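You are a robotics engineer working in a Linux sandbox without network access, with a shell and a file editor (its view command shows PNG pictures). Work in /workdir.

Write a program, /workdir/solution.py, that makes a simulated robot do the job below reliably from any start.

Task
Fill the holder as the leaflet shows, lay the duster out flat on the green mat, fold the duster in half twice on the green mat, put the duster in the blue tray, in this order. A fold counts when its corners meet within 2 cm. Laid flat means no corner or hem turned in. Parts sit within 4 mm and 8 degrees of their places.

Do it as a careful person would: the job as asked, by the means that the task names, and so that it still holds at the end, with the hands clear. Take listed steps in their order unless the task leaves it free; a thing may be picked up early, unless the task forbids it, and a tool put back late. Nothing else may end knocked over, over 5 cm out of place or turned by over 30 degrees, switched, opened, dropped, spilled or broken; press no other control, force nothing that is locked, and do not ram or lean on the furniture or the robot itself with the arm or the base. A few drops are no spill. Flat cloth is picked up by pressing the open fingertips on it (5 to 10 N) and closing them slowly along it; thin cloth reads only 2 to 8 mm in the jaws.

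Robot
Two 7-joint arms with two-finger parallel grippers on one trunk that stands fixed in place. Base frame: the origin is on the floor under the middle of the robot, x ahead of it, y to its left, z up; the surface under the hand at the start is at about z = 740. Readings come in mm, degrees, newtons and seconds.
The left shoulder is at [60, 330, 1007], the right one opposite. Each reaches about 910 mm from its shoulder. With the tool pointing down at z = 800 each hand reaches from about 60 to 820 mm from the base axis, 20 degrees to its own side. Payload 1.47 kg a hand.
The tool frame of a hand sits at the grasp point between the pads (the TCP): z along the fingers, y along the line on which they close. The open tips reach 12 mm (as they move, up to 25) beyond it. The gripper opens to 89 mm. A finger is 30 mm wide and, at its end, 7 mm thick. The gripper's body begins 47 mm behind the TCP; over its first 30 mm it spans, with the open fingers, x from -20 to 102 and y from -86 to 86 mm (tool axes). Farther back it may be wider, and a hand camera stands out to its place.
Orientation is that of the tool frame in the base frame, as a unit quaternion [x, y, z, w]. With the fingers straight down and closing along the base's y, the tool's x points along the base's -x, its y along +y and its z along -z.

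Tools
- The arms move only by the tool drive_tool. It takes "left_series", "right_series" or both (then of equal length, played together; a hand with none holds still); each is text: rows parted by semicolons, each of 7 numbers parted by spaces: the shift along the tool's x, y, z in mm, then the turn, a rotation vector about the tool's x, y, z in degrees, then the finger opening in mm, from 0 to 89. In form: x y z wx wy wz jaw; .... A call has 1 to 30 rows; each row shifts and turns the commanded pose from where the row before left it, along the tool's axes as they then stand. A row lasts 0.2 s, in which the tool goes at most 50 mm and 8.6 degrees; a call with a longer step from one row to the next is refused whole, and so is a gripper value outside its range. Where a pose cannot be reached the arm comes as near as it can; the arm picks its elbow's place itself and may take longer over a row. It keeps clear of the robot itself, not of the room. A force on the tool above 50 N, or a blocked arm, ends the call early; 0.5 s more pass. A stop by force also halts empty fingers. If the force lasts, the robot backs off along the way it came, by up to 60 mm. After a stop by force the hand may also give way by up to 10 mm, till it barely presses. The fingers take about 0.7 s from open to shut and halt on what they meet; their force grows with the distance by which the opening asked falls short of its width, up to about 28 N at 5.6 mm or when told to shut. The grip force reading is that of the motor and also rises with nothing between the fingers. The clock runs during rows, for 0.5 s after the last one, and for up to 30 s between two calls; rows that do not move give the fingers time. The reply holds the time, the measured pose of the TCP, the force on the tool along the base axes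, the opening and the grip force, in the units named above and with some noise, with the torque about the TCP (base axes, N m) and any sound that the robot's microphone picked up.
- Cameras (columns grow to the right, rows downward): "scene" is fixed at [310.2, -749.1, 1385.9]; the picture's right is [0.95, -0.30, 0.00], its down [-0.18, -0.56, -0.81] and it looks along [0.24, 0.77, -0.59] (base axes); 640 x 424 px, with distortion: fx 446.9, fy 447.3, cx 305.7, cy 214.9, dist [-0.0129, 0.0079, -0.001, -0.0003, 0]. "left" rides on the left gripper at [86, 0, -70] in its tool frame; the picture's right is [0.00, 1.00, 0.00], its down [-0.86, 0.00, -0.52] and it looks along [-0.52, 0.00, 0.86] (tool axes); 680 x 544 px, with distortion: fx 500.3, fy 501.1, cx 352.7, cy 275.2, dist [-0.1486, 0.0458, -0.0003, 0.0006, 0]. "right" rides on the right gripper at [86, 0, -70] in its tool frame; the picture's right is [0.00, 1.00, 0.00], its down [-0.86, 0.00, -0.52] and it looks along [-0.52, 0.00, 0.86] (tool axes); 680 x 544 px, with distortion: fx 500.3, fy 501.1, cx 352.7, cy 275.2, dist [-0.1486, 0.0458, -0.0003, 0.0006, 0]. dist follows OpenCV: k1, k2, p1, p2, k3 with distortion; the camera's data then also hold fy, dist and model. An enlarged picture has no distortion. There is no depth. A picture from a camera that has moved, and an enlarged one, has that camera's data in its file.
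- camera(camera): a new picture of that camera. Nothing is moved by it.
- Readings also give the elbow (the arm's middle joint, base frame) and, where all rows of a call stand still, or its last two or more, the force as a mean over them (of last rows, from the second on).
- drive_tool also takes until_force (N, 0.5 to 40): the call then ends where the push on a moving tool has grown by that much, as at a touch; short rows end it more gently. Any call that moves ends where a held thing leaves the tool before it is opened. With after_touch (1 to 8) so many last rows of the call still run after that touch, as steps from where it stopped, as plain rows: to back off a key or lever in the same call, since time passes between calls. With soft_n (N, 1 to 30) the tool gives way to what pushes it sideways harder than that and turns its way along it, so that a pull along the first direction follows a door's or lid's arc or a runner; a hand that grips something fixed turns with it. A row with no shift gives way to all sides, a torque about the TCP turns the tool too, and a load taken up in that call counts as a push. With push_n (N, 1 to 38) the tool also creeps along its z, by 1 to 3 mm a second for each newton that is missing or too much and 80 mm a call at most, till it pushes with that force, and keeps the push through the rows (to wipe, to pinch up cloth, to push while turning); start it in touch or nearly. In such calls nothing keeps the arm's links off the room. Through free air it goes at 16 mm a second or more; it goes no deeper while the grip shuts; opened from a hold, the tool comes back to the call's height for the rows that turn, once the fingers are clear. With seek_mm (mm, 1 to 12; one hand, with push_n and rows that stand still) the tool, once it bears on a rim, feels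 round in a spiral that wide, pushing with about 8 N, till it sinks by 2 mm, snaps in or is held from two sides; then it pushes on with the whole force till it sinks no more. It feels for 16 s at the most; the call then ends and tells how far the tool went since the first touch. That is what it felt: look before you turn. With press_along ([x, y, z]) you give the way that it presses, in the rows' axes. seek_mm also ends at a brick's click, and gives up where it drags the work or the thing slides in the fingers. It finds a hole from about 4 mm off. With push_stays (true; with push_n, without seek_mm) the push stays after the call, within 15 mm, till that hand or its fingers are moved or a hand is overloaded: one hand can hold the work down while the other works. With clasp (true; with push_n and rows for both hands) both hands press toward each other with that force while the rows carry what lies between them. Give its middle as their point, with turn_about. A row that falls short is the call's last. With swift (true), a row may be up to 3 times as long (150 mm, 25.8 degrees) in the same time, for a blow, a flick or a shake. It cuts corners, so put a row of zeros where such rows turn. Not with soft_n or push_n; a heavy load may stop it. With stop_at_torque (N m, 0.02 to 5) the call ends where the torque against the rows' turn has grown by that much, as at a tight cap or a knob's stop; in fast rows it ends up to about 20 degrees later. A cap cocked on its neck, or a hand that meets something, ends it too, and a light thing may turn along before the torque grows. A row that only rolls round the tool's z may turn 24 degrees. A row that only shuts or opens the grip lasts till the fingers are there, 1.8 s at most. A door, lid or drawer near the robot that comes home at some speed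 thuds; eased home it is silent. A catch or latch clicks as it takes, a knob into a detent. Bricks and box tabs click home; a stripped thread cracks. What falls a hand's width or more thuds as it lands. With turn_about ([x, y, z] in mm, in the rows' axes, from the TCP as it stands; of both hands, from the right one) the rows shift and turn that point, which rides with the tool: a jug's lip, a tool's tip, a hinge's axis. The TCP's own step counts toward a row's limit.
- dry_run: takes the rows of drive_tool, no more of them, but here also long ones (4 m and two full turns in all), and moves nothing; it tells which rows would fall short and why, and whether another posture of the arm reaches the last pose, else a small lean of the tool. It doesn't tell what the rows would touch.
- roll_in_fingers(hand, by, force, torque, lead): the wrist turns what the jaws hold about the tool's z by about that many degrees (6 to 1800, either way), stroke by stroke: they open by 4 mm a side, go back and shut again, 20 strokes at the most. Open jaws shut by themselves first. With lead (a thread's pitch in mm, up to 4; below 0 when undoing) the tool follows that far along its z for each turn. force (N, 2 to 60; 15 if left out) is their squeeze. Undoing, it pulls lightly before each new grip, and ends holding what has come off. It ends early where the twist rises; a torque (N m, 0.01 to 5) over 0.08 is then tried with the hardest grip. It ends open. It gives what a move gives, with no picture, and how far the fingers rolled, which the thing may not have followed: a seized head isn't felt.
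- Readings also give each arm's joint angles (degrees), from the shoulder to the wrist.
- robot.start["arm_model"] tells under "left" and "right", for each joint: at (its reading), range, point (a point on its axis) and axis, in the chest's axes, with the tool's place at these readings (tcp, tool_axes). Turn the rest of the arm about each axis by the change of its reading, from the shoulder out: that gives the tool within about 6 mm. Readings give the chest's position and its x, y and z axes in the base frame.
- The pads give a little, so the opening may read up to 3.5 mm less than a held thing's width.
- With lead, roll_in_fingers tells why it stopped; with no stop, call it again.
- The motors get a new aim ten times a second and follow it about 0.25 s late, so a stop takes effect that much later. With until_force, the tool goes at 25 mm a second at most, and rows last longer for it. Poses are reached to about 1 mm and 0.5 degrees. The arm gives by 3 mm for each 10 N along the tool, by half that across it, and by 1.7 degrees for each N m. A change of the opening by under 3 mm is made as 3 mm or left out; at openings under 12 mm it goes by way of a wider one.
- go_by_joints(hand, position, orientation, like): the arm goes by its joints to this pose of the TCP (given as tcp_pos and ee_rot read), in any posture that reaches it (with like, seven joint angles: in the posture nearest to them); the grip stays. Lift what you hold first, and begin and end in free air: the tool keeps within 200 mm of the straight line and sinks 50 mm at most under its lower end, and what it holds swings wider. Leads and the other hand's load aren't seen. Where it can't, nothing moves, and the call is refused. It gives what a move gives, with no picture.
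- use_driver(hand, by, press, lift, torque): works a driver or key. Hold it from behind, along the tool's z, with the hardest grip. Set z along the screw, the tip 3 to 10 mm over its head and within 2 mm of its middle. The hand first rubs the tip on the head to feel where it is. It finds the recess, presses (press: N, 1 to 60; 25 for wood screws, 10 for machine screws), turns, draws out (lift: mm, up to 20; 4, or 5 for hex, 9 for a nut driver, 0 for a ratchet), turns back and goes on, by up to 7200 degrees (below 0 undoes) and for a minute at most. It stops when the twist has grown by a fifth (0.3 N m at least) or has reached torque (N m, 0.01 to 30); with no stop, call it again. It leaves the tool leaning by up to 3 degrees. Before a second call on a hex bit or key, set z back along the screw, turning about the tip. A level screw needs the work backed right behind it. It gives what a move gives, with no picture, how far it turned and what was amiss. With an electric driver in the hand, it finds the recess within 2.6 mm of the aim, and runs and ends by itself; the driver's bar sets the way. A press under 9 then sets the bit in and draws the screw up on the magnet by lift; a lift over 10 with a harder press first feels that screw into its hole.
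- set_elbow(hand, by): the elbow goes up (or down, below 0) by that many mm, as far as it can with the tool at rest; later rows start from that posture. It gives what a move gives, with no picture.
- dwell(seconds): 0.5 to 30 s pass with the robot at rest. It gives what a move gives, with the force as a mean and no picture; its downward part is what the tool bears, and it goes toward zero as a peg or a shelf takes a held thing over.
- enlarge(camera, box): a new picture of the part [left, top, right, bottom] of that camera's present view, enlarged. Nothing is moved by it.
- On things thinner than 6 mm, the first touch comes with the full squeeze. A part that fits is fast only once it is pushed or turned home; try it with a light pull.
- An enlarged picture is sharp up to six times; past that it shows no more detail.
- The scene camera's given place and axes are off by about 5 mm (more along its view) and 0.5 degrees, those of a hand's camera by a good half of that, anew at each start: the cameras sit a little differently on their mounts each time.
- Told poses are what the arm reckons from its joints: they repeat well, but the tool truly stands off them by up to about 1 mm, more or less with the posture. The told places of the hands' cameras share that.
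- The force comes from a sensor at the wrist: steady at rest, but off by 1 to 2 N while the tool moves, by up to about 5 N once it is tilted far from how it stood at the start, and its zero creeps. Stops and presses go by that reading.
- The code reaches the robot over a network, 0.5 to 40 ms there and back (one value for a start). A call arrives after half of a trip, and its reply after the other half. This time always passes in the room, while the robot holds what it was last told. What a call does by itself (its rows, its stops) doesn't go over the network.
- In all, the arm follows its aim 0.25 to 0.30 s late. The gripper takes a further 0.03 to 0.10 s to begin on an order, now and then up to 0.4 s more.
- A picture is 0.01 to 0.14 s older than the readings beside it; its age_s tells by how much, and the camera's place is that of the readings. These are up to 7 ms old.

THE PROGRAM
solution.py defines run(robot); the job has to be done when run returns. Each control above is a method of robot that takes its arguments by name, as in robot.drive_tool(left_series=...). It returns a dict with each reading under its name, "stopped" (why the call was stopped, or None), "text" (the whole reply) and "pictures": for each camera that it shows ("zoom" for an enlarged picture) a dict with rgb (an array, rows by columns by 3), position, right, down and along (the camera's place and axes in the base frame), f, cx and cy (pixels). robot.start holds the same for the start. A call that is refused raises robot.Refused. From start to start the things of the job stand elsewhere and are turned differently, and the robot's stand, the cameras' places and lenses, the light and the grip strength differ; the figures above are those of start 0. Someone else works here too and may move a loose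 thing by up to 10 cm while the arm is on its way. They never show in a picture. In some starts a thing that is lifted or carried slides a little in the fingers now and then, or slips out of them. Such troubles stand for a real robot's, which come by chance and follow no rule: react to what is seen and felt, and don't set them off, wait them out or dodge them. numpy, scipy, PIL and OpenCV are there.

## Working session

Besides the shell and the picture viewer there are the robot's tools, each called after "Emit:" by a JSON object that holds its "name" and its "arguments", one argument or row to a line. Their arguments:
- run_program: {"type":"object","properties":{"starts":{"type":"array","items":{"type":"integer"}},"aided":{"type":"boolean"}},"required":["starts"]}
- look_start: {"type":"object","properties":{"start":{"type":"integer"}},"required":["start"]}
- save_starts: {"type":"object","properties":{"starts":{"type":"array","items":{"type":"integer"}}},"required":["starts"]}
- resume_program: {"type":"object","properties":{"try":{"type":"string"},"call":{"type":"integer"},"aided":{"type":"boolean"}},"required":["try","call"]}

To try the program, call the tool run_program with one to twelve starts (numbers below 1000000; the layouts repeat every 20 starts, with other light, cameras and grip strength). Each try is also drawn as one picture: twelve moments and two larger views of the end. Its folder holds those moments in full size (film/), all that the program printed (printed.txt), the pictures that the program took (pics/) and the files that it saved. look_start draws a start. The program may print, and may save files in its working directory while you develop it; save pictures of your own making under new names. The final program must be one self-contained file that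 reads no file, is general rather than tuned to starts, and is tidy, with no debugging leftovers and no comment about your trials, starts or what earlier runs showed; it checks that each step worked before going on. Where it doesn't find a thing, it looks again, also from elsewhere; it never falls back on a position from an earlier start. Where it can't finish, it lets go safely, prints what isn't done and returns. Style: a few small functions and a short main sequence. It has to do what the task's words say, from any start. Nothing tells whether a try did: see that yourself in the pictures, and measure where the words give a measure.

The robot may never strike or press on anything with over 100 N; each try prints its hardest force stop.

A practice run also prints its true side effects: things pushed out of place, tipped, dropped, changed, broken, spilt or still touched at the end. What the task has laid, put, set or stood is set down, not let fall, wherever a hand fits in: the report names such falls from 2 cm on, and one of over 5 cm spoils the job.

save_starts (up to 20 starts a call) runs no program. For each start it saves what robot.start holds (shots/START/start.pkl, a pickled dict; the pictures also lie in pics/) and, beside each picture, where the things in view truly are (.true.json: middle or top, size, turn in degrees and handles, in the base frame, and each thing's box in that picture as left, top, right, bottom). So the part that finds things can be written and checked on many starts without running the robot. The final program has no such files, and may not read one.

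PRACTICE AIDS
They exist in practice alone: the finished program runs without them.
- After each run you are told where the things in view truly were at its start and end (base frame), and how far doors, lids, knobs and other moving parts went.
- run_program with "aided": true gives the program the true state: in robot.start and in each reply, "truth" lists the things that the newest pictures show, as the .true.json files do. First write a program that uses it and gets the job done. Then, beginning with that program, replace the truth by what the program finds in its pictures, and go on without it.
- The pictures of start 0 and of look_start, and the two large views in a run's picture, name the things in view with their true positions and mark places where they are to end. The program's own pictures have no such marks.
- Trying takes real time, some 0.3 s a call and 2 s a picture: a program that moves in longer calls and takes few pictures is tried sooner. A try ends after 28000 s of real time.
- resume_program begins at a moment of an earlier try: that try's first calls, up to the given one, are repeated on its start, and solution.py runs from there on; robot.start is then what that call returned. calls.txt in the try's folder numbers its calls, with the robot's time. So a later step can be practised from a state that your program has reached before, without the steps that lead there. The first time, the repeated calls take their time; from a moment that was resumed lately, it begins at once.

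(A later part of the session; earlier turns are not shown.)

```bash
cd /workdir && cat src/5_cloth.py
```

```text
# ---------------------------------------------------------------- seeing the duster

DUSTER = 275
CLOTH_Z = 746.0
Corner = namedtuple("Corner", "tip inward angle sides")
Cloth = namedtuple("Cloth", "outline centre area corners frame whole")


def outline_corners(outline):
    """The pointed and the widest places of a closed outline that runs anticlockwise in steps of 1 mm."""
    before, after = np.roll(outline, 22, axis=0) - outline, np.roll(outline, -22, axis=0) - outline
    angles = (bearing(before) - bearing(after)) % 360
    places = list(np.flatnonzero((angles < 128) & (angles == ndimage.minimum_filter1d(angles, 41, mode="wrap"))))
    breadth = outline @ np.cross(longest_chord(outline), UP)
    places += [k for k in (np.argmin(breadth), np.argmax(breadth))
               if length(outline[places] - outline[k]).min(initial=99) > 40]
    corners = []
    for k in places:
        runs = [outline[(k + way * np.arange(4, 400)) % len(outline)] - outline[k] for way in (1, -1)]
        sides = [run[max((n for n in range(20, len(run), 6)
                          if np.abs(np.cross(run[:n], unit(run[n]))[:, 2]).max() < 3 + n / 30), default=15)] for run in runs]
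        inward = bearing(runs[0][30]) + (bearing(runs[1][30]) - bearing(runs[0][30])) % 360 / 2
        corners.append(Corner(outline[k], inward, angles[k], np.array(sides)))
    return corners


def longest_chord(outline):
    chords = (outline[::5] - outline[::5, None]).reshape(-1, 3)
    return chords[np.argmax(length(chords))]


def frame_of(outline):
    """Where the four edges of a roughly rectangular outline meet: far left, near left, near right, far right."""
    box = cv2.boxPoints(cv2.minAreaRect(outline[:, :2].astype(np.float32)))
    frame = np.c_[box, outline[:4, 2]]
    frame = frame[np.argsort(bearing(frame - frame.mean(axis=0)))]
    frame = np.roll(frame, -np.argmin(unit(edges_of(frame))[:, 0]), axis=0)
    for _ in range(3):
        normals = np.cross(unit(edges_of(frame)), UP)[:, :2]
        for k, corner in enumerate(frame):
            distances = length(outline - corner)
            nearby = outline[distances < distances.min() + 55, :2]
            both = normals[[k - 1, k]]
            corner[:2] = np.linalg.lstsq(both, (nearby @ both.T).max(axis=0), rcond=None)[0]
    return frame


def edges_of(frame):
    return np.roll(frame, -1, axis=0) - frame


def see_cloth(picture, table):
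    """The duster's outline on the table as one picture shows it, or None."""
    points = grid(picture.on_level(picture.eye + picture.axes[2], CLOTH_Z), 450, 1)
    pixels = picture.pixels(points)
    shown = picture.clear.copy()
    holder = [corners_of(table.holder._replace(size=np.add(HOLDER_SIZE, 6))) - depth * UP for depth in (0, 28)]
    solids = [np.vstack(holder)] + [np.vstack([table.hole(part) + ring(UP, 12) * (part.radius + 6) + level * UP
                                               for level in (0, part.height - 12)]) for part in PARTS]
    for solid in solids:
        cv2.fillConvexPoly(shown, cv2.convexHull(picture.pixels(solid).astype(np.int32)), 0)
    mask = ndimage.binary_opening(sample(picture.colours["yellow"] * shown, pixels) > 0.5)
    contours, _ = cv2.findContours(mask.T.astype(np.uint8), cv2.RETR_EXTERNAL, cv2.CHAIN_APPROX_NONE)
    contour = max(contours, key=cv2.contourArea, default=None)
    if contour is None or cv2.contourArea(contour) < 2500:
        return None
    cells = tuple(contour[::1 if cv2.contourArea(contour, True) > 0 else -1, 0].T)
    hidden = ndimage.binary_dilation(sample(picture.clear, pixels) < 0.5, iterations=3, border_value=1)[cells]
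    rim = ndimage.gaussian_filter1d(points[cells], 1.2, axis=0, mode="wrap")
    along = np.r_[0, np.cumsum(length(np.diff(rim, axis=0)))]
    outline = np.stack([np.interp(np.arange(along[-1]), along, column) for column in rim.T], axis=1)
    corners = [corner for corner in outline_corners(outline)
               if length(rim[hidden] - corner.tip).min(initial=99) > 12 and corner.tip[0] > table.near_edge() + 6]
    moments = cv2.moments(contour)
    centre = points[0, 0] + [moments["m10"] / moments["m00"], moments["m01"] / moments["m00"], 0]
    return Cloth(outline, centre, moments["m00"], corners, frame_of(outline), hidden.sum() < 10)


def look_at_cloth(arms, table):
    """Look down on the whole duster, from as many places as it takes."""
    arms.untwist()
    if table.duster is None:
        table.duster = np.median([*table.heap, table.mat.centre], axis=0)
    elsewhere = iter(table.mat.centre + [x, y, 0] for x, y in product((0, -150, 200), (0, 280, -280)))
    for height in (470,) + (560,) * 8:
        aim = table.duster
        hand = "left" if aim[1] > 0 else "right"
        eye = at_height(aim, TABLE_Z + height) - [0.12 * height, 0, 0]
        arms.travel_alone(hand, view_pose(hand, eye), jaw=OPEN, settle=1)
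        cloth = see_cloth(arms.look(hand), table)
        table.duster = cloth.centre if cloth else next(elsewhere)
        if cloth and (cloth.whole or height > 500 and length(aim - cloth.centre) < 15):
            return cloth
    raise Unfinished("the duster was not found")


def exact_frame(arms, table, cloth):
    """The duster's frame, seen from over its left and its right end with the camera turned about, so that errors cancel."""
    hand, frames = "left" if cloth.centre[1] > 0 else "right", {}
    for side in (SIDE[hand], -SIDE[hand]):
        eye = at_height(cloth.centre, TABLE_Z + 450) + [0, 70 * side, 0]
        arms.travel_alone(hand, view_pose(hand, eye, -90 * side), jaw=OPEN, settle=1)
        frames[side] = (see_cloth(arms.look(hand), table) or cloth).frame
    frame = (frames[1] + frames[-1]) / 2
    frame[:, 1] = [*frames[1][:2, 1], *frames[-1][2:, 1]]
    return frame


def dents(cloth):
    """How much is missing from the outline at each corner of its frame."""
    return length(cloth.outline - cloth.frame[:, None]).min(axis=1)


def openness(cloth):
    """The share of the duster that shows from above."""
    return cloth.area / DUSTER ** 2


def hem_spots(cloth):
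    """The four corners of the frame and the middles of its four edges."""
    return np.vstack([cloth.frame, cloth.frame + edges_of(cloth.frame) / 2])


def shear(cloth, edges):
    """The angle by which two opposite edges are off square to the line between their middles."""
    across, along = np.subtract(*edges_of(cloth.frame)[edges]), np.subtract(*hem_spots(cloth)[4:][edges])
    return (bearing(across) - bearing(along)) % 180 - 90


def flaws(cloth):
    """How much of a spread duster seems to be turned in at each of its hem spots."""
    middles, edges = hem_spots(cloth)[4:], edges_of(cloth.frame)
    hems = cloth.outline[np.argmin(length(cloth.outline - middles[:, None]), axis=1)]
    short = DUSTER - length(edges)
    narrow = DUSTER - length(hems - np.roll(hems, 2, axis=0))
    hollow = ((middles - hems) * np.cross(unit(edges), UP)).sum(axis=1)
    return np.r_[np.max([dents(cloth), short - 8, np.roll(short, 1) - 8], axis=0), np.maximum(narrow - 8, hollow - 4)]


def misfit(cloth, size, corners=slice(None)):
    """By how much the outline is farther from a full rectangle of a size than corners that meet would leave it."""
    over = np.sort(length(edges_of(cloth.frame))) - np.repeat(size, 2)
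    missing = 100 * (0.86 - cloth.area / np.prod(size))
    return max(over.max() - 12, -over.min() - 14, dents(cloth)[corners].max() - 12.5, missing)


def lies_alike(before, after):
    """Whether the duster has kept its shape."""
    sides = [np.sort(length(edges_of(cloth.frame))) for cloth in (before, after)]
    return np.abs(sides[1] - sides[0]).max() < 12 and dents(after).max() < dents(before).max() + 5


# ---------------------------------------------------------------- handling the duster

BITE, AJAR, LIGHT, NUDGE = 36, 16, 7, 30
PRESS = 6.5
LEANS = [(lean, 0) for lean in (0, -12, 12, -24, 24, -36, 36)]
TILTS = sorted(product((0, -15, 15, -35, 35), repeat=2), key=lambda tilt: np.hypot(*tilt))

# A pinch starts at a pose with the fingers a bite apart, and drifts by a shift while they close.
Pinch = namedtuple("Pinch", "cost pose bite drift press", defaults=(0 * UP, PRESS))


def fingertips(pose):
    return pose[:3] + tool_axes(pose)[:, 2] * tip_reach(0)


def tip_pose(place, *angles):
    """The pose with the shut fingertips over a place and their lowest corner at its height."""
    return pose_with([0, 0, tip_reach(0)], place + UP * (np.abs(tool_axes(angles)[2, :2]) @ [15, 7]), *angles)


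def easy_pose(hand, place, yaw, obstacles, tilts=TILTS, jaw=BITE):
    """The cost and the pose of the most upright way to bring the fingertips to a place and shut them there."""
    best = (np.inf, None)
    for tilt in tilts:
        pose = tip_pose(place, yaw, *tilt)
        cost = 0.7 * np.hypot(*tilt) + strain(hand, pose)
        if cost < best[0]:
            best = cheapest([best, (cost + max(crowding(pose, width, obstacles) for width in {0, jaw / 2, jaw}), pose)])
    return best


def walled(obstacles, place, partner):
    """The obstacles and a wall that keeps a hand at a place clear of the other hand at its own."""
    toward = unit(partner - place)
    wall = grid(np.zeros(3), 160, 16).reshape(-1, 3) @ [np.cross(toward, UP), UP, toward]
    return np.vstack([obstacles, wall + (place + partner) / 2 - 10 * toward + 170 * UP])


def turn_cost(hand, poses):
    """A cost for a hand that would have to turn the long way round between poses."""
    yaws = [easy_yaw(hand, pose) + wrap(pose[3] - easy_yaw(hand, pose)) for pose in poses]
    return 200 * (np.abs(np.diff(yaws)) > 180).sum()


def holding(arms, hands):
    """Those of the hands that have cloth between their fingers."""
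    return [hand for hand in hands if arms.jaws[hand] == 0 and arms.opening(hand) > 0.9]


def span(arms):
    return fingertips(arms.pose("left")) - fingertips(arms.pose("right"))


def parted(poses, by):
    """The poses of the hands, a distance farther apart."""
    middle = np.mean([fingertips(pose) for pose in poses.values()], axis=0)
    return {hand: shifted(pose, unit(at_height(fingertips(pose) - middle, 0)) * by / 2) for hand, pose in poses.items()}


def poses_of(arms, hands, rise=0):
    return {hand: shifted(arms.pose(hand), rise * UP) for hand in hands}


def way_out(hand, pose):
    """The poses over a pose and beside that, through which a hand comes and goes while the other one is near."""
    high = shifted(pose, max(0, 900 - pose[2]) * UP)
    return [high, shifted(high, [min(0, 560 - high[0]), 110 * SIDE[hand], 0])]


def approach(arms, pinches, above):
    """Bring the hands over their pinches; tell whether they got there."""
    overs = {hand: shifted(pinch.pose, above * UP) for hand, pinch in pinches.items()}
    arms.jaws.update({hand: pinch.bite for hand, pinch in pinches.items()})
    if len(overs) == 1:
        return arms.travel_alone(*overs.popitem(), height=900)
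    ways = {hand: way_out(hand, pose) for hand, pose in overs.items()}
    if (hands_meet({hand: np.linspace(way[1], way[0], 6) for hand, way in ways.items()}, arms.jaws)
            or not arms.travel({hand: way[1] for hand, way in ways.items()}, 900)):
        return False
    arrived = arms.move({hand: [way[0], overs[hand]] for hand, way in ways.items()})
    if not arrived:
        arms.move(ways)
    return arrived


def slide_fingers(arms, drifts, jaw=0, **options):
    """Bring the fingers slowly to an opening with their tips at one height, while each hand drifts by its shift."""
    count = int(max(abs(arms.opening(hand) - jaw) for hand in drifts) / 4.4) or 1
    rows = {}
    for hand, drift in drifts.items():
        widths = np.linspace(arms.opening(hand), jaw, count + 1)
        x, y, z = drift @ tool_axes(arms.pose(hand)) / count
        rows[hand] = [[x, y, z + tip_reach(a) - tip_reach(b), 0, 0, 0, b] for a, b in zip(widths, widths[1:])]
        rows[hand].append([0] * 6 + [jaw])
        arms.jaws[hand] = jaw
    arms.drive(rows, **options)


def rub_fingers(arms, pinches, jaw=0):
    """Slide the fingers while they press on the cloth."""
    press = min(pinch.press for pinch in pinches.values())
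    arms.drive({hand: [[0] * 6 + [arms.jaws[hand]]] * 4 for hand in pinches}, push_n=press)
    slide_fingers(arms, {hand: pinch.drift for hand, pinch in pinches.items()}, jaw, push_n=press)


def touch_down(arms, pinches):
    arms.move({hand: [shifted(pinch.pose, 14 * UP), shifted(pinch.pose, -22 * UP)]
               for hand, pinch in pinches.items()}, speed=25, until_force=3)


def pinch_once(arms, pinches, wider=0):
    arms.jaws.update({hand: pinch.bite + wider for hand, pinch in pinches.items()})
    touch_down(arms, pinches)
    rub_fingers(arms, pinches)
    arms.shift(pinches, 18 * UP, speed=60)


def pinch_up(arms, pinches):
    """Pinch the cloth, with a wider bite for a hand that misses; tell whether every hand holds some."""
    for wider in (0, 12):
        empty = {hand: pinch for hand, pinch in pinches.items() if not holding(arms, [hand])}
        if empty:
            pinch_once(arms, empty, wider)
    return len(holding(arms, pinches)) == len(pinches)


def withdraw(arms, hands):
    arms.move({hand: way_out(hand, arms.pose(hand)) for hand in hands}, speed=180)


def release(arms, hands, onward=0 * UP):
    """Open the fingers, brush what they held over by a shift, and withdraw."""
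    arms.grip(hands, 26, steps=2)
    arms.shift(hands, onward + 6 * UP, speed=80)
    withdraw(arms, hands)


def take_cloth(arms, pinches):
    """Pinch the cloth with every hand, or else leave it as it lay; tell whether it is held."""
    held = pinch_up(arms, pinches)
    if not held:
        release(arms, pinches)
    return held


# ---------------------------------------------------------------- laying the duster flat

def plan_place(table, width=DUSTER):
    """The cost and the middle of a free place for the duster, as much on the mat as can be."""
    size = (DUSTER, width)
    cover = box_points([(-side / 2, side / 2) for side in (*size, 0)], 15)
    shifts = grid(np.zeros(3), 90, 5).reshape(-1, 3)
    places = table.mat.centre + shifts
    holder, tray = (outside(flat, places[:, None] + cover).min(axis=1) for flat in (table.holder, table.tray))
    off_mat = np.maximum(np.abs(shifts[:, :2]) - np.subtract(MAT_SIZE, size) / 2 + 8, 0)
    cost = (0.2 * length(shifts) + off_mat.sum(axis=1) + 4 * np.maximum(off_mat[:, 0] - 12, 0)
            + 0.5 * np.maximum(65 - holder, 0) + 6 * np.maximum(14 - holder, 0)
            + 0.5 * np.maximum(40 + (DUSTER - width) / 3 - tray, 0) + 4 * np.maximum(16 - tray, 0))
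    return cost.min(), at_height(places[np.argmin(cost)], CLOTH_Z)


def laying_place(table, width=DUSTER):
    return plan_place(table, width)[1]


def plan_nudge(table, name, quarter):
    """What the duster's place would cost with the tray or the holder pushed a little by one side, and how to push."""
    flat, after = getattr(table, name), copy(table)
    way = heading(flat.yaw + 90 * quarter)
    setattr(after, name, flat._replace(centre=flat.centre + NUDGE * way))
< truncated lines 323-477 >
...    arms.move(parted(poses_of(arms, SIDE), 1.35 * DUSTER - length(span(arms))), speed=10, until_force=2)
        arms.move(parted(poses_of(arms, SIDE), -5))
    if len(holding(arms, SIDE)) == 2:
        arms.move(plan_landing(table, {hand: arms.pose(hand)[3] for hand in SIDE}, way, length(span(arms))), speed=120)
    if not salvage(arms, table):
        release(arms, SIDE, 20 * table.trailed)
    return True


def realness(table, cloth, corner):
    """How likely a pointed place is one of the duster's own corners; those that trailed last hung lowest, and are."""
    behind = (cloth.outline @ table.trailed).min() - corner.tip @ table.trailed
    shape = np.interp(corner.angle, (70, 85, 100, 115), (0.85, 0.7, 0.6, 0.25))
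    return max(shape, length(table.trailed) * ramp(behind, -110, -40) * ramp(corner.angle, 180, 110))


def promise(table, cloth, a, b):
    """How likely two pointed places are neighbouring corners of the duster."""
    apart = length(a.tip - b.tip)
    hem = max((a.sides @ unit(b.tip - a.tip)).max(), (b.sides @ unit(a.tip - b.tip)).max())
    beyond = (cloth.outline - a.tip) @ np.cross(unit(b.tip - a.tip), UP)
    diagonal = ramp(apart / length(longest_chord(cloth.outline)), 0.88, 0.96)
    return (realness(table, cloth, a) * realness(table, cloth, b) * (1 - 0.85 * diagonal)
            * np.interp(apart / DUSTER, (0.4, 0.5, 0.9, 1.06, 1.15), (0, 0.45, 1, 1, 0))
            * (1 - 0.15 * unit(a.tip + b.tip - 2 * cloth.centre)[0] * (openness(cloth) > 0.75))
            * (0.6 + 0.4 * min(hem / apart, 1)) * (1 - 0.7 * ramp(min(beyond.max(), -beyond.min()), 15, 50)))


def open_out(arms, table, cloth, chance, doubled):
    """One go at opening the duster, by two likely corners or else by one.

    If it has lain doubled for some goes, it is pinched lightly and farther in, to take its upper layer alone.
    """
    pairs = [(promise(table, cloth, *pair) * chance.uniform(0.8, 1), pair) for pair in combinations(cloth.corners, 2)]
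    pairs = [pair for score, pair in sorted(pairs, key=lambda choice: -choice[0]) if score > 0.1]
    corners = sorted(cloth.corners, key=lambda corner: -realness(table, cloth, corner) * chance.uniform(0.7, 1)
                     * length(corner.tip - cloth.centre))
    if not (doubled < 4 and any(spread(arms, table, cloth, pair, doubled > 1) for pair in pairs)
            or any(drag_out(arms, table, corner) for corner in corners)):
        raise Unfinished("the duster lies where no hand can take it")


def plan_wipe(table, cloth, hand, spot, reach):
    """The cost, the hand, its first and last pose and the other hand's pose for a wipe out to a spot on the hem."""
    obstacles, outward, helper = table.obstacles(), unit(spot - cloth.centre), other(hand)
    start, options = spot - reach * outward, []
    pin = cloth.centre + [-55 * outward[0], SIDE[helper] * (110 - 70 * abs(outward[1])), 0]
    for beyond, turn in product((2, -10), range(45, 360, 90)):
        cost, last = easy_pose(hand, spot + beyond * outward, bearing(outward) + turn, obstacles, jaw=AJAR)
        first = shifted(last, -(reach + beyond) * outward)
        cost += 200 * (min(clearance(pose, AJAR, obstacles) for pose in np.linspace(first, last, 3)) < 4)
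        options.append((cost + 3 * (2 - beyond) + turn_cost(hand, [first, last])
                        + crowding(first, AJAR, pin + np.outer(range(0, 300, 20), UP)), first, last))
    cost, first, last = cheapest(options)
    crowd = np.vstack([obstacles] + [gripper_points(shifted(first, gap * unit(pin - start)), AJAR) for gap in (0, 25)])
    pinning, hold = cheapest(easy_pose(helper, pin, yaw * SIDE[helper], crowd, jaw=AJAR) for yaw in (90, 180, 270))
    gap = min(arm_gap(hand, start, pin), arm_gap(helper, pin, start))
    return cost + pinning + 2 * max(0, 170 - gap), hand, first, last, hold


def wipe(arms, table, cloth, spot, flaw):
    """Hold the duster down with one hand, and skim outward over it with the other to turn a flap back out.

    A finger on which the hem has caught backs out of it.
    """
    reach = min(2 * flaw + 45, length(spot - cloth.centre) - 50)
    cost, hand, first, last, hold = cheapest(plan_wipe(table, cloth, hand, spot, reach) for hand in SIDE)
    if cost < 200 and approach(arms, {hand: Pinch(0, first, AJAR), other(hand): Pinch(0, hold, AJAR)}, 12):
        arms.move({hand: first, other(hand): shifted(hold, -8 * UP)}, speed=25, until_force=3)
        arms.press_down(other(hand), 10, 3, push_stays=True)
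        before = arms.force(hand)
        arms.move({hand: [first, last]}, speed=60)
        if length((arms.force(hand) - before)[:2]) > 1.5:
            arms.shift([hand], 25 * unit((first - last)[:3]) + 6 * UP, speed=60)
        else:
            arms.press_down(hand, 6, 3)
        arms.shift(SIDE, 100 * UP)
        withdraw(arms, SIDE)


def lies_clear(table, cloth):
    """Whether the duster lies on the mat, as far as there is room, and not on the tray."""
    room = outside(table.mat, corners_of(Flat(laying_place(table), 0, (DUSTER, DUSTER)))).max()
    off_mat = np.quantile(outside(table.mat, cloth.outline), 0.9)
    return off_mat < max(room, 0) + 12 and outside(table.tray, cloth.outline).min() > -4


def smooth(arms, table, allowed):
    """Wipe out what is turned in round an open duster; give how it then lies."""
    wiped = np.zeros(8, bool)
    while True:
        cloth = look_at_cloth(arms, table)
        flaw = flaws(cloth) * ~wiped
        if openness(cloth) < 0.84 or flaw.max() <= allowed or not lies_clear(table, cloth):
            return cloth
        wipe(arms, table, cloth, hem_spots(cloth)[np.argmax(flaw)], flaw.max())
        wiped[np.argmax(flaw)] = True


def lay_flat(arms, table, chance):
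    """Spread the duster on the mat till it lies with no corner or hem turned in; give how it lies, or None."""
    doubled = 0
    for count in range(15):
        if count % 3 == 0:
            fill_holder(arms, table)
            make_room(arms, table)
        allowed = 8 + 3 * ramp(count, 5, 12)
        cloth = smooth(arms, table, allowed)
        square = openness(cloth) > 0.9 and abs(shear(cloth, [0, 2])) < allowed - 4.7
        if square and flaws(cloth).max() <= allowed and lies_clear(table, cloth):
            return cloth
        doubled = (doubled % 4 + 1) * (0.42 < openness(cloth) < 0.56)
        open_out(arms, table, cloth, chance, doubled)
    return None


# ---------------------------------------------------------------- folding the duster and putting it away

# A fold is gripped an inset from the middles of two edges, with the fingers closing along these edges.
# Its outline has to fit by a margin for the corners that lie hidden under the others.
Fold = namedtuple("Fold", "edges insets bite thickness size margin")
FOLDS = (Fold([0, 2], [16, 16], 38, 3, (DUSTER / 2, DUSTER), 0), Fold([1, 3], [48, 16], 46, 9, (DUSTER / 2, DUSTER / 2), 2.5))


def plan_fold(table, ends, skew, how, goal):
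    """The cost, the grasps at both ends of a line, the turn that brings them abreast, and their tip as they drag."""
    obstacles, plans = table.obstacles(), [(np.inf, {}, 0, 0)]
    brink, line = np.array([table.near_edge() - 45, goal[1], 830]), bearing(ends[0] - ends[1])
    for first, flip, counterflip in product(SIDE, (0, 180), (0, 180)):
        turn = wrap(90 * SIDE[first] - line)
        for lean in range(0, 40, 3) if abs(turn) < 125 else ():
            grasps = {first: tip_pose(ends[0], line + skew + flip, lean if flip else -lean, 0),
                      other(first): tip_pose(ends[1], line + skew + counterflip, -lean if counterflip else lean, 0)}
            if clearance(grasps["left"], how.bite, gripper_points(grasps["right"], how.bite)) < 15:
                continue
            for tip in (0, 15, 30):
                stages = [grasps] + [carried(grasps, place, turn, by) for place, by in ((brink, tip), (goal, tip), (goal, 0))]
                cost = sum(max(strain(hand, stage[hand]) + crowding(stage[hand], how.bite, obstacles) for stage in stages)
                           + turn_cost(hand, [stage[hand] for stage in stages]) for hand in SIDE)
                plans.append((cost + lean + 0.7 * (30 - tip), grasps, turn, tip))
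    return cheapest(plans)


def tip_over(arms, hands, onward):
    """Open the leading finger, so that the pinched ridge lies down onward, and withdraw."""
    rows = {}
    for hand in hands:
        step = onward * (32 - arms.opening(hand)) / 8 @ tool_axes(arms.pose(hand))
        rows[hand] = [[*step, 0, 0, 0, width] for width in np.linspace(arms.opening(hand), 32, 5)[1:]]
    arms.drive(rows)
    arms.shift(hands, onward * 6 + 8 * UP, speed=50, jaw=32)
    withdraw(arms, hands)


def nip_lightly(arms, hand):
    """Close the fingers lightly on a ridge, and firmly only if its top stays wedged between them."""
    arms.grip([hand], LIGHT)
    if arms.opening(hand) > LIGHT + 0.4:
        arms.grip([hand], 0)


def raise_ridge(arms, hand, place, grasp):
    """Push up a ridge across a halved duster, and leave the hand astride it at a grasp; tell whether it got there."""
    gather = Pinch(0, tip_pose(place, grasp[3], 0, 0), 76)
    if not approach(arms, {hand: gather}, 30):
        return False
    touch_down(arms, {hand: gather})
    rub_fingers(arms, {hand: gather}, AJAR)
    grasp = shifted(grasp, (arms.pose(hand)[2] - gather.pose[2] + T['lift']) * UP)
    arms.shift([hand], 6 * UP, speed=80)
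    arms.grip([hand], T['run'])
    return arms.move({hand: [shifted(arms.pose(hand), 6 * UP), shifted(grasp, 6 * UP), grasp]}, speed=60)


def take_ridge(arms, pinches, place):
    """Take a ridge firmly at the fold and lightly nearer the hems, or else leave it; tell whether it is held.

    It is raised near enough to the fold for both layers to follow. A hard squeeze would drive the inner one out again.
    """
    hems, crease = pinches
    grasp = pinches[crease].pose
    high, aside = way_out(crease, grasp)
    if (raise_ridge(arms, hems, place, pinches[hems].pose) and arms.travel({crease: aside}, 900, jaw=pinches[crease].bite)
            and arms.move({crease: [high, shifted(grasp, 40 * UP)]})):
        touch_down(arms, {crease: pinches[crease]})
        arms.shift([crease], 4 * UP)
        arms.grip([crease], 14, steps=2)
        arms.grip([crease], 0)
        slide_fingers(arms, {hems: T['slide'] * SIDE[hems] * unit(at_height(span(arms), 0))}, 14)
        nip_lightly(arms, hems)
    held = bool(holding(arms, [crease])) and arms.move(parted(poses_of(arms, SIDE, 18), -3), speed=60)
    if not held:
        release(arms, pinches)
    return held


def fold(arms, table, cloth, how):
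    """Lift the duster by both ends of its middle line, and lay it down halved, with the fold at the far side.

    It hangs in front of the table first and is dragged in over the edge, so that no corner gets tucked under.
    The hands lean forward as they drag, since a sharp bend would draw the lower layers farther than the upper ones.
    """
    cloth = cloth._replace(frame=exact_frame(arms, table, cloth))
    ends, hanging = hem_spots(cloth)[4:][how.edges], (DUSTER - how.bite) / 2
    line = ends[0] - ends[1]
    place = np.array([table.mat.centre[0] - 78, laying_place(table, length(line))[1], CLOTH_Z])
    goal = place + [hanging - DUSTER / 4, 0, how.thickness]
    skew = np.clip(shear(cloth, how.edges), -3, 3)
    cost, grasps, turn, tip = plan_fold(table, ends + np.outer(np.multiply(how.insets, [-1, 1]), unit(line)), skew, how, goal)
    pinches = {hand: Pinch(cost, pose, how.bite) for hand, pose in grasps.items()}
    if cost < 230 and (take_ridge(arms, pinches, ends[1] + T['d'] * unit(line)) if how is FOLDS[1]
                       else approach(arms, pinches, 45) and take_cloth(arms, pinches)):
        table.duster, brink = place, goal[0] - table.near_edge()
        way = [carried(poses_of(arms, SIDE), goal + [-back, 0, up], turn, tip * (up > 0))
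               for back, up in ((brink + 45, hanging - 40), (brink, hanging - 40), (40, 25), (-3, 2), (0, 0))]
        swing_abreast(arms, goal + [-brink - 45, 0, hanging + 35], turn, tip)
        if not arms.state["stopped"]:
            arms.move({hand: [poses[hand] for poses in way] for hand in SIDE}, speed=90)
        if arms.state["stopped"]:
            arms.grip(SIDE, 0)
        table.crossing = fingertips(arms.pose(list(grasps)[1]))
        if not salvage(arms, table):
            tip_over(arms, SIDE, heading(0))


def plan_tow(table, cloth, hand, flip):
    """The cost, the hand, its grasp on the corner where the folds cross, the path into the tray and the way that it ends.

    A towed duster swings out to the side of its thick fold, so the hand aims a little to the other side.
    """
    obstacles, corner = table.obstacles(), cloth.frame[np.argmin(length(cloth.frame - table.crossing))]
    outward, journey = unit(corner - cloth.centre), at_height(table.tray.centre - cloth.centre, 0)
    grasp, place = tip_pose(corner - 13 * outward, bearing(outward) + flip, 0, 0), corner - 34 * outward + 28 * UP
    onward, turn, goal, path = outward, 0, at_height(place + journey, table.tray.centre[2]), []
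    if outside(table.tray, cloth.centre) > -30:
        onward = max(heading(table.tray.yaw + np.arange(45, 360, 90)), key=lambda way: way @ (journey + 150 * outward))
        goal = table.tray.centre + 66 * onward + 8 * unit(journey) + 11 * outward[1] * np.cross(UP, onward)
        turn = wrap(bearing(onward) - bearing(outward))
        for share in (0.33, 0.66, 0.9):
            place = place + abs(turn) / 4.5 * heading(bearing(outward) + (share - 0.16) * turn)
            path.append(tip_pose(place, grasp[3] + share * turn, 0, 0))
        path += [tip_pose(goal + 33 * UP - back * onward, grasp[3] + turn, 0, 0) for back in (200, 130)]
    path += [tip_pose(goal + up * UP, grasp[3] + turn, 0, 0) for up in (8, 3)]
    cost = max(strain(hand, pose) + crowding(pose, BITE, obstacles[obstacles[:, 2] > HOLDER_Z - 4]) for pose in path)
    cost += strain(hand, grasp) + crowding(grasp, 42, obstacles) + turn_cost(hand, [grasp, *path])
    return cost, hand, Pinch(cost, grasp, 42, -21 * outward), path, onward


def put_away(arms, table, cloth):
    """Take the folded duster by the corner where all its layers join, and tow it into the tray."""
    if not look_at_tray(arms, table):
        raise Unfinished("the blue tray was not found")
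    cost, hand, nip, path, onward = cheapest(plan_tow(table, cloth, *how) for how in product(SIDE, (-90, 90)))
    if cost < 150 and approach(arms, {hand: nip}, 30):
        arms.shift([other(hand)], [0, -SIDE[hand] * np.clip(-SIDE[hand] * path[-1][1] - 130, 0, 200), 0])
        pinch_once(arms, {hand: nip})
        if holding(arms, [hand]):
            arms.move({hand: path}, speed=70)
            table.crossing = fingertips(arms.pose(hand))
            table.duster = table.crossing - 60 * onward
        tip_over(arms, [hand], onward)
        look_at_tray(arms, table)
```

```bash
cd /workdir && sed -n 320,480p src/5_cloth.py
```

```text
    flat, after = getattr(table, name), copy(table)
    way = heading(flat.yaw + 90 * quarter)
    setattr(after, name, flat._replace(centre=flat.centre + NUDGE * way))
    bounds = Flat(table.mat.centre + [20, 0, 0], 0, (420, 780))
    if outside(bounds, corners_of(getattr(after, name))).max() > 0:
        return np.inf, name, way, None, None
    place = at_height(flat.centre - way * (flat.size[quarter % 2] / 2 + 28), TABLE_Z + 10)
    obstacles, jaw = table.obstacles(), min(70, flat.size[1 - quarter % 2] - 22)
    obstacles[obstacles[:, 2] > HOLDER_Z + 5] -= 15 * way
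    cost, pose, hand = cheapest((*easy_pose(hand, place, bearing(way) + flip, obstacles, LEANS[:3], jaw), hand)
                                for hand, flip in product(SIDE, (0, 180)))
    return plan_place(after)[0] + max(0, cost - 60), name, way, hand, Pinch(cost, pose, jaw)


def make_room(arms, table):
    """Where the tray or the holder leaves too little of the mat for the duster, slide it aside by a little."""
    look_at_tray(arms, table)
    before, _ = plan_place(table)
    if before > 60 and not table.nudged:
        after, name, way, hand, push = cheapest(plan_nudge(table, *how) for how in product(("tray", "holder"), range(4)))
        if after < before - 25 and approach(arms, {hand: push}, 40):
            if arms.move({hand: push.pose}, speed=25, until_force=4):
                arms.shift([hand], (NUDGE + 13) * way, speed=20, until_force=12)
            arms.shift([hand], -15 * way, speed=60)
            withdraw(arms, [hand])
            table.nudged = True
            look_at_tray(arms, table)
            fill_holder(arms, table)


def corner_pinches(hand, corner, point, line, obstacles):
    """The ways to pinch a corner at a point, into a pleat that runs about along a line."""
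    for flip, turn in product((0, 180), (0, -25, 25, -50, 50)):
        cost, pose = easy_pose(hand, point, line + flip + turn, obstacles, LEANS)
        across = tool_axes(pose)[:, 1]
        yield Pinch(cost + abs(turn) / 2, pose, BITE, 0.45 * BITE * across * (across @ heading(corner.inward)))


def trail_path(table, hand, pose):
    """The cost and the poses of a way to lift the duster with one hand and trail it across the mat."""
    obstacles, place, side = table.obstacles(), laying_place(table), SIDE[hand]
    way = [at_height(fingertips(pose), 940)]
    way += [place + [x, 50 + side * y, z] for x, y, z in ((-20, -170, 360), (-35, 150, 35), (-35, 175, 10))]
    costs, path = zip(*(easy_pose(hand, point, side * 90, obstacles) for point in way))
    return max(costs), [shifted(pose, max(0, 900 - pose[2]) * UP), *path]


def trail_across(arms, table, hand):
    arms.move({hand: trail_path(table, hand, arms.pose(hand))[1]}, speed=140)
    release(arms, [hand], 20 * heading(SIDE[hand] * 90))
    table.duster, table.trailed = laying_place(table), heading(SIDE[hand] * 90)


def drag_out(arms, table, corner):
    """Lift the duster by one corner and trail it across the mat; tell whether that was tried."""
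    obstacles, inward = table.obstacles(), heading(corner.inward)
    _, hand, pinch = cheapest((pinch.cost + depth - 15 * SIDE[hand], hand, pinch) for hand, depth in product(SIDE, (12, 30, 50))
                              for pinch in corner_pinches(hand, corner, corner.tip + depth * inward, corner.inward, obstacles))
    if pinch.cost > 100 or not approach(arms, {hand: pinch}, 45):
        return False
    if take_cloth(arms, {hand: pinch}):
        trail_across(arms, table, hand)
    return True


def salvage(arms, table):
    """If the duster hangs from a hand where it should lie, trail it onto the mat; tell whether it did."""
    for hand in holding(arms, SIDE):
        if fingertips(arms.pose(hand))[2] > CLOTH_Z + 40:
            release(arms, [other(hand)])
            arms.travel({other(hand): arms.rest_pose(other(hand))})
            trail_across(arms, table, hand)
            return True
    return False


def abreast(table, yaws, middle, width, jaw=BITE):
    """The cost and the poses of the hands side by side, with their fingertips a width apart."""
    obstacles = table.obstacles()
    places = {hand: middle + [0, side * width / 2, 0] for hand, side in SIDE.items()}
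    plans = {hand: easy_pose(hand, place, yaws[hand], walled(obstacles, place, places[other(hand)]), jaw=jaw)
             for hand, place in places.items()}
    return sum(plan[0] for plan in plans.values()), {hand: plan[1] for hand, plan in plans.items()}


def arm_gap(hand, place, partner):
    """How near the arm that reaches for a place passes by the other hand."""
    return length(np.linspace(shoulder(hand), place, 30)[:-6, :2] - partner[:2]).min()


def plan_spread(table, cloth, pair, deep):
    """The cost, the pinches, the turn that brings the hands abreast and the way to trail, for a left and a right corner.

    An open duster is trailed so that it turns over: what the pinches have bent under then lies on top.
    """
    line = unit(pair[0].tip - pair[1].tip)
    points = {hand: corner.tip + (34 if deep and corner.angle > 68 else 8) * heading(corner.inward) - 9 * side * line
              for (hand, side), corner in zip(SIDE.items(), pair)}
    turn = wrap(90 - bearing(points["left"] - points["right"]))
    way = np.sign((cloth.centre - pair[0].tip) @ np.cross(line, UP)) if openness(cloth) > 0.62 else 1
    if abs(turn) > 100:
        return np.inf, None, turn, way
    obstacles, place = table.obstacles(), laying_place(table)
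    cost, pinches = abs(turn) / 4 + 25 * (way < 0), {}
    for (hand, side), corner in zip(SIDE.items(), pair):
        options, crowd = [], walled(obstacles, points[hand], points[other(hand)])
        for pinch in corner_pinches(hand, corner, points[hand], bearing(line), crowd):
            landing = place + np.array([way, side, 0]) * (DUSTER / 2 - 20)
            putting, end = easy_pose(hand, landing, pinch.pose[3] + turn, obstacles)
            options.append((pinch.cost + min(putting, 60) + strain(hand, end) + turn_cost(hand, [pinch.pose, end]), pinch))
        least, pinches[hand] = cheapest(options)
        cost += least + 2 * max(0, 170 - arm_gap(hand, points[hand], points[other(hand)])) + 200 * (pinches[hand].cost > 110)
    return cost, pinches, turn, way


def carried(poses, middle, turn, tip=0):
    """The poses of both hands, turned and tipped forward as one, with the middle of their fingertips at a place."""
    start = np.mean([fingertips(pose) for pose in poses.values()], axis=0)
    rotation = Rotation.from_euler("zy", [turn, tip], degrees=True).as_matrix()
    return {hand: pose_of(middle + rotation @ (pose[:3] - start), rotation @ tool_axes(pose)) for hand, pose in poses.items()}


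def swing_abreast(arms, middle, turn, tip=0):
    """Lift both hands and carry them to a place, turning them as one."""
    lifted = poses_of(arms, SIDE, 130)
    start = np.mean([fingertips(pose) for pose in lifted.values()], axis=0)
    way = [carried(lifted, start + share * (middle - start), share * turn, share * tip) for share in np.linspace(0, 1, 7)]
    arms.move({hand: [poses[hand] for poses in way] for hand in SIDE}, speed=140, settle=1)


def plan_landing(table, yaws, way, width):
    """The paths on which the hands, a width apart, trail the hanging duster onto its place."""
    excess = max(0, width - DUSTER + 20)
    place, obstacles, plans = laying_place(table) + [0, excess / 2, 0], table.obstacles(), [(np.inf, None, 0)]
    for back, aside in product((0, 12, 25, 50, 90, 140), (0, -15, 15, -40, 40, -80, 80)):
        cost = 3 * back + 1.5 * abs(aside)
        if cost < cheapest(plans)[0]:
            putting, ends = abreast(table, yaws, place + [way * (DUSTER / 2 - 0.4 * excess - back), aside, 4], width, 26)
            gap = min(clearance(shifted(end, [way * ahead, 0, up]), 26, obstacles[obstacles[:, 2] > HOLDER_Z + 5])
                      for end in ends.values() for ahead, up in ((-60, 22), (-20, 0), (20, 6), (20, 50)))
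            plans.append((cost + putting + 100 * max(0, 3 - gap), ends, aside))
    _, ends, aside = cheapest(plans)
    starts = abreast(table, yaws, place + [-way * (DUSTER / 2 + 35), aside, DUSTER + 5], width, 0)[1]
    return {hand: [starts[hand], shifted(starts[hand], [way * 25, 0, -45]),
                   shifted(ends[hand], [-way * 60, 0, 22]), shifted(ends[hand], [-way * 20, 0, 0])] for hand in SIDE}


def spread(arms, table, cloth, pair, deep):
    """Lift the duster by two places, straighten it between them and trail it onto the mat; tell whether that was tried."""
    cost, pinches, turn, way = cheapest(plan_spread(table, cloth, order, deep) for order in (pair, pair[::-1]))
    if cost > 260 or not approach(arms, pinches, 45):
        return False
    if not take_cloth(arms, {hand: pinch._replace(press=2.5) if deep else pinch for hand, pinch in pinches.items()}):
        return True
    table.duster, table.trailed = laying_place(table), way * heading(0)
    swing_abreast(arms, np.array([min(table.duster[0], 460), table.duster[1], CLOTH_Z + DUSTER + 15]), turn)
    if len(holding(arms, SIDE)) == 2:
        arms.move(parted(poses_of(arms, SIDE), 1.35 * DUSTER - length(span(arms))), speed=10, until_force=2)
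        arms.move(parted(poses_of(arms, SIDE), -5))
    if len(holding(arms, SIDE)) == 2:
        arms.move(plan_landing(table, {hand: arms.pose(hand)[3] for hand in SIDE}, way, length(span(arms))), speed=120)
```

```bash
cd /workdir && cat src/3_arms.py src/6_main.py src/x.py
```

```text
# ---------------------------------------------------------------- the arms

PLAIN_POSTURE = [-10, -35, 0, 135, 0, 63, 0]


def shoulder(hand):
    return np.array([60.0, 330.0 * SIDE[hand], 1007.0])


def other(hand):
    return "left" if hand == "right" else "right"


def easy_yaw(hand, place):
    """The yaw at which the wrist is in the middle of its range."""
    return bearing(place[:3] - shoulder(hand)) + 180 * SIDE[hand]


def strain(hand, pose):
    """How awkward a pose is for an arm; over 100 it is out of reach."""
    along = tool_axes(pose)[:, 2]
    flange = pose[:3] - 247 * along
    span = flange - shoulder(hand)
    wrist = span - 76 * unit(span - (span @ along) * along)
    stretch = length(wrist)
    elbow = np.arccos(np.clip((stretch ** 2 + 351 ** 2 - 298 ** 2) / (702 * stretch), -1, 1))
    forearm = np.degrees(np.arcsin(wrist[2] / stretch) - elbow) - 13
    bend = forearm + 90 - np.degrees(np.arctan2(along @ heading(bearing(span)), -along[2]))
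    twist = abs(wrap(pose[3] - easy_yaw(hand, flange)))
    return (max(0, stretch - 560) / 5 + max(0, 240 - stretch) / 3 + 100 * (not 160 < stretch < 635)
            + 30 * ramp(bend, 15, -5) + twist / 15 + 10 * max(0, twist - 158))


def gripper_boxes(jaw):
    """The fingers, knuckles, body, camera and plug as boxes in the tool frame."""
    knuckles = 68 + jaw / 5
    return np.array(finger_boxes(jaw) + [
        ((-11, 11), (-knuckles, knuckles), (-80, -38)), ((-24, 24), (-64, 64), (-80, -47)),
        ((-38, 38), (-60, 60), (-250, -80)), ((68, 106), (-22, 22), (-110, -58)), ((-70, 0), (-21, 21), (-150, -88))])


def clearance(pose, jaw, obstacles):
    """The gap between the gripper and a cloud of points, or 20 if it is wider."""
    boxes = gripper_boxes(jaw)
    local = (obstacles - pose[:3]) @ tool_axes(pose)
    local = local[((local > boxes.min(axis=(0, 2)) - 20) & (local < boxes.max(axis=(0, 2)) + 20)).all(axis=1)]
    over = np.abs(local[:, None] - boxes.mean(axis=2)) - np.ptp(boxes, axis=2) / 2
    return (length(np.maximum(over, 0)) + np.minimum(over.max(axis=2), 0)).min(initial=20)


def crowding(pose, jaw, obstacles):
    """A cost for coming near things; over 100 the gripper would touch them."""
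    gap = clearance(pose, jaw, obstacles)
    return max(0, 20 - gap) + 10 * max(0, 8 - gap)


def gripper_points(pose, jaw):
    return pose[:3] + np.vstack([box_points(box, 25) for box in gripper_boxes(jaw)]) @ tool_axes(pose).T


def hands_meet(steps, jaws):
    """Whether the two grippers would touch each other on their way through some poses."""
    gaps = [clearance(left, jaws["left"], gripper_points(right, jaws["right"]))
            for left, right in zip(steps["left"], steps["right"])]
    return min(gaps) < min(6, gaps[0] - 2)


def view_pose(hand, eye, yaw=180):
    """A pose within reach from which the camera looks down from eye, or from near it at the same spot."""
    back = unit(at_height(shoulder(hand), eye[2]) - eye)
    for retreat in range(0, 400, 20):
        slant = np.degrees(np.arctan2(retreat * back @ heading(yaw), eye[2] - TABLE_Z))
        pose = pose_with(CAMERA, eye + retreat * back, yaw, PLUMB_LEAN - slant)
        if strain(hand, pose) < 100:
            break
    return pose


def as_text(rows):
    return ";".join(" ".join(f"{value:.3f}" for value in row) for row in rows)


class Arms:
    """Moves the two hands through poses and takes their pictures."""

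    def __init__(self, robot):
        self.robot = robot
        self.state = robot.dwell(seconds=0.5)
        self.jaws = dict.fromkeys(SIDE, OPEN)
        self.white = {}
        self.unreached = {}

    def pose(self, hand):
        pose = pose_of(self.state[hand + "_tcp_pos"], Rotation.from_quat(self.state[hand + "_ee_rot"]).as_matrix())
        about = easy_yaw(hand, pose) + SIDE[hand] * self.state[hand + "_joint angles"][6]
        pose[3] = about + wrap(pose[3] - about)
        return pose

    def opening(self, hand):
        return float(np.clip(self.state[hand + "_opening"], 0, OPEN))

    def force(self, hand):
        return np.array(self.state.get(hand + "_mean force", self.state[hand + "_force"]))

    def drive(self, rows, **options):
        """Play rows for one or both hands; tell whether they ran to their end."""
        count = len(next(iter(rows.values())))
        for part in np.array_split(np.arange(count), -(-count // 30)):
            series = {hand + "_series": as_text([steps[k] for k in part]) for hand, steps in rows.items()}
            self.state = self.robot.drive_tool(**series, **options)
            if self.state["stopped"]:
                return False
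        return True

    def route(self, hand, path):
        route = np.vstack([self.unreached.get(hand, self.pose(hand)), path])
        for pose in route[1:]:
            pose[3] = easy_yaw(hand, pose) + wrap(pose[3] - easy_yaw(hand, pose))
        return route

    def rows(self, hand, poses):
        return [[*((b[:3] - a[:3]) @ tool_axes(a)),
                 *Rotation.from_matrix(tool_axes(a).T @ tool_axes(b)).as_rotvec(degrees=True),
                 self.jaws[hand]] for a, b in zip(poses, poses[1:])]

    def move(self, paths, speed=230, jaw=None, settle=0, **options):
        """Take each hand through its poses, in step with the other; tell whether they got there."""
        routes = {hand: self.route(hand, path) for hand, path in paths.items()}
        if jaw is not None:
            self.jaws.update(dict.fromkeys(paths, jaw))
        legs = np.diff(list(routes.values()), axis=1)
        needed = np.maximum(length(legs[..., :3]) / (0.2 * speed),
                            np.minimum(np.abs(legs[..., 3:]).sum(axis=-1), 1.3 * length(legs[..., 3:])) / 8.4)
        times = np.r_[0, np.cumsum(needed.max(axis=0) + 1e-6)]
        ticks = np.linspace(0, times[-1], int(times[-1]) + 2)
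        steps = {hand: [self.pose(hand)] * len(ticks) for hand in SIDE}
        for hand, route in routes.items():
            steps[hand] = list(np.stack([np.interp(ticks, times, column) for column in route.T], axis=1))
        if hands_meet(steps, self.jaws):
            return False
        rows = {hand: self.rows(hand, steps[hand] + steps[hand][-1:] * settle) for hand in routes}
        arrived = ran = self.drive(rows, **options)
        for hand, route in routes.items():
            self.unreached.pop(hand, None)
            if ran and hand + " hand out of reach" in self.state["text"]:
                self.unreached[hand] = route[-1]
                arrived = arrived and length(route[-1, :3] - self.pose(hand)[:3]) < 8
        return arrived

    def shift(self, hands, by, **options):
        return self.move({hand: shifted(self.pose(hand), by) for hand in hands}, **options)

    def grip(self, hands, jaw, steps=1, **options):
        rows = {hand: [[0] * 6 + [width] for width in [*np.linspace(self.opening(hand), jaw, steps + 1)[1:], jaw]]
                for hand in hands}
        self.jaws.update(dict.fromkeys(hands, jaw))
        return self.drive(rows, **options)

    def press_down(self, hand, force, rows, **options):
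        down = (-UP @ tool_axes(self.pose(hand))).tolist()
        return self.drive({hand: [[0] * 6 + [self.jaws[hand]]] * rows}, push_n=force, press_along=down, **options)

    def travel(self, poses, height=920, **options):
        """Go to poses by a way that stays over a height."""
        paths = {}
        for hand, goal in poses.items():
            ends = [self.pose(hand), goal]
            paths[hand] = [shifted(end, UP * max(0, height - end[2])) for end in ends] + [goal]
        return self.move(paths, **options)

    def travel_alone(self, hand, pose, **options):
        """Go to a pose while the other hand makes room."""
        away = {other(hand): self.rest_pose(other(hand))}
        if length(self.pose("left")[:3] - self.pose("right")[:3]) < 300 and not self.travel(away, **options):
            higher = max(SIDE, key=lambda name: self.pose(name)[2])
            self.shift([higher], [0, 150 * SIDE[higher], 0])
            self.travel(away, **options)
        return self.travel({hand: pose, **away}, **options)

    def untwist(self):
        """Bring an empty arm that has wound itself up back into its plain posture."""
        for hand in SIDE:
            if np.abs(self.state[hand + "_joint angles"])[[0, 2, 4]].max() > 100:
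                rest = self.rest_pose(hand)
                self.travel_alone(hand, rest, height=1000)
                with suppress(self.robot.Refused):
                    self.state = self.robot.go_by_joints(
                        hand=hand, position=rest[:3].tolist(), like=PLAIN_POSTURE,
                        orientation=Rotation.from_matrix(tool_axes(rest)).as_quat().tolist())
                    self.unreached.pop(hand, None)

    @staticmethod
    def rest_pose(hand):
        return np.array([430, 400 * SIDE[hand], 1060, 180, -15, 0], float)

    def look(self, hand):
        shot = self.robot.camera(camera=hand)["pictures"][hand]
        if hand not in self.white:
            self.white[hand] = white_of(shot["rgb"])
        return Picture(shot, self.white[hand], self.pose(hand), self.opening(hand))

    def look_with_both(self, centre, height, apart=190, yaw=180):
        """Pictures from both hands, side by side over a place."""
        self.travel({hand: view_pose(hand, at_height(centre, TABLE_Z + height) + [0, side * apart, 0], side * yaw)
                     for hand, side in SIDE.items()}, jaw=OPEN, settle=1)
        return [self.look(hand) for hand in SIDE]




# ---------------------------------------------------------------- the job

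STEPS = ["fill the holder", "lay the duster flat", "fold it once", "fold it twice", "put it in the tray"]
PATIENCE = 2400  # seconds on the robot's clock, after which the duster is not begun again


def slack(arms):
    """The margin for doubt about a fold is given up bit by bit as the time for doing it again runs out."""
    return 6 * ramp(arms.state["clock"] / PATIENCE, 0.5, 1)


def fold_checked(arms, table, cloth, how):
    """Fold the duster, again if it was not picked up; give how it lies, or None if its corners do not meet."""
    for _ in range(3):
        before = cloth
        fold(arms, table, cloth, how)
        cloth = look_at_cloth(arms, table)
        if not lies_alike(before, cloth):
            break
    return cloth if misfit(cloth, how.size) + how.margin < slack(arms) and lies_clear(table, cloth) else None


def put_away_checked(arms, table, cloth):
    """Bring the duster into the tray, again if it fell short; tell whether it lies there still folded."""
    for overhang in (2, 6, 8, 10):
        put_away(arms, table, cloth)
        cloth = look_at_cloth(arms, table)
        loose = np.argmax(length(cloth.frame - table.crossing))
        if misfit(cloth, FOLDS[1].size, [loose]) > slack(arms):
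            break
        if outside(table.tray, cloth.outline).max() < overhang:
            return True
    return False


def attempt(arms, table, chance, done):
    """Go through the steps in their order, noting each that has worked, till one has not."""
    fill_holder(arms, table)
    done[:] = STEPS[:1]
    cloth = lay_flat(arms, table, chance)
    for how in FOLDS:
        if cloth:
            done.append(STEPS[len(done)])
            cloth = fold_checked(arms, table, cloth, how)
    if cloth:
        done.append(STEPS[len(done)])
        if put_away_checked(arms, table, cloth):
            done[:] = STEPS if holder_is_full(arms, table) else []


def stand_clear(arms):
    """Set down whatever is still held, and take the hands out of the way."""
    hands = [hand for hand in SIDE if arms.jaws[hand] <= LIGHT and arms.opening(hand) > 0.9]
    if hands:
        arms.shift(hands, (TABLE_Z - arms.pose(hands[0])[2]) * UP, speed=25, until_force=3)
        arms.grip(hands, arms.opening(hands[0]) + 20)
    arms.travel({hand: arms.rest_pose(hand) for hand in SIDE})


def run(robot):
    arms, table, chance, done, troubles = Arms(robot), Table(), np.random.default_rng(0), [], []
    while done != STEPS and arms.state["clock"] < PATIENCE and len(troubles) < 3:
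        try:
            attempt(arms, table, chance, done)
        except (Unfinished, robot.Refused) as trouble:
            troubles.append(trouble)
        with suppress(robot.Refused):
            stand_clear(arms)
    reason = troubles[-1] if len(troubles) == 3 else "out of time"
    print("All done." if done == STEPS else f"Not done ({reason}): {', '.join(STEPS[len(done):])}.")
_run = run
def run(robot):
    Dev.limit = 7800
    try: _run(Spy(robot))
    except Exception:
        import traceback; log(traceback.format_exc()[-700:])
    log('DONE')
def print(*a): log('SAY', *a); builtins.print(*a)
_lf = lay_flat
def lay_flat(*a):
    log('HOLDER DONE'); return _lf(*a)
```

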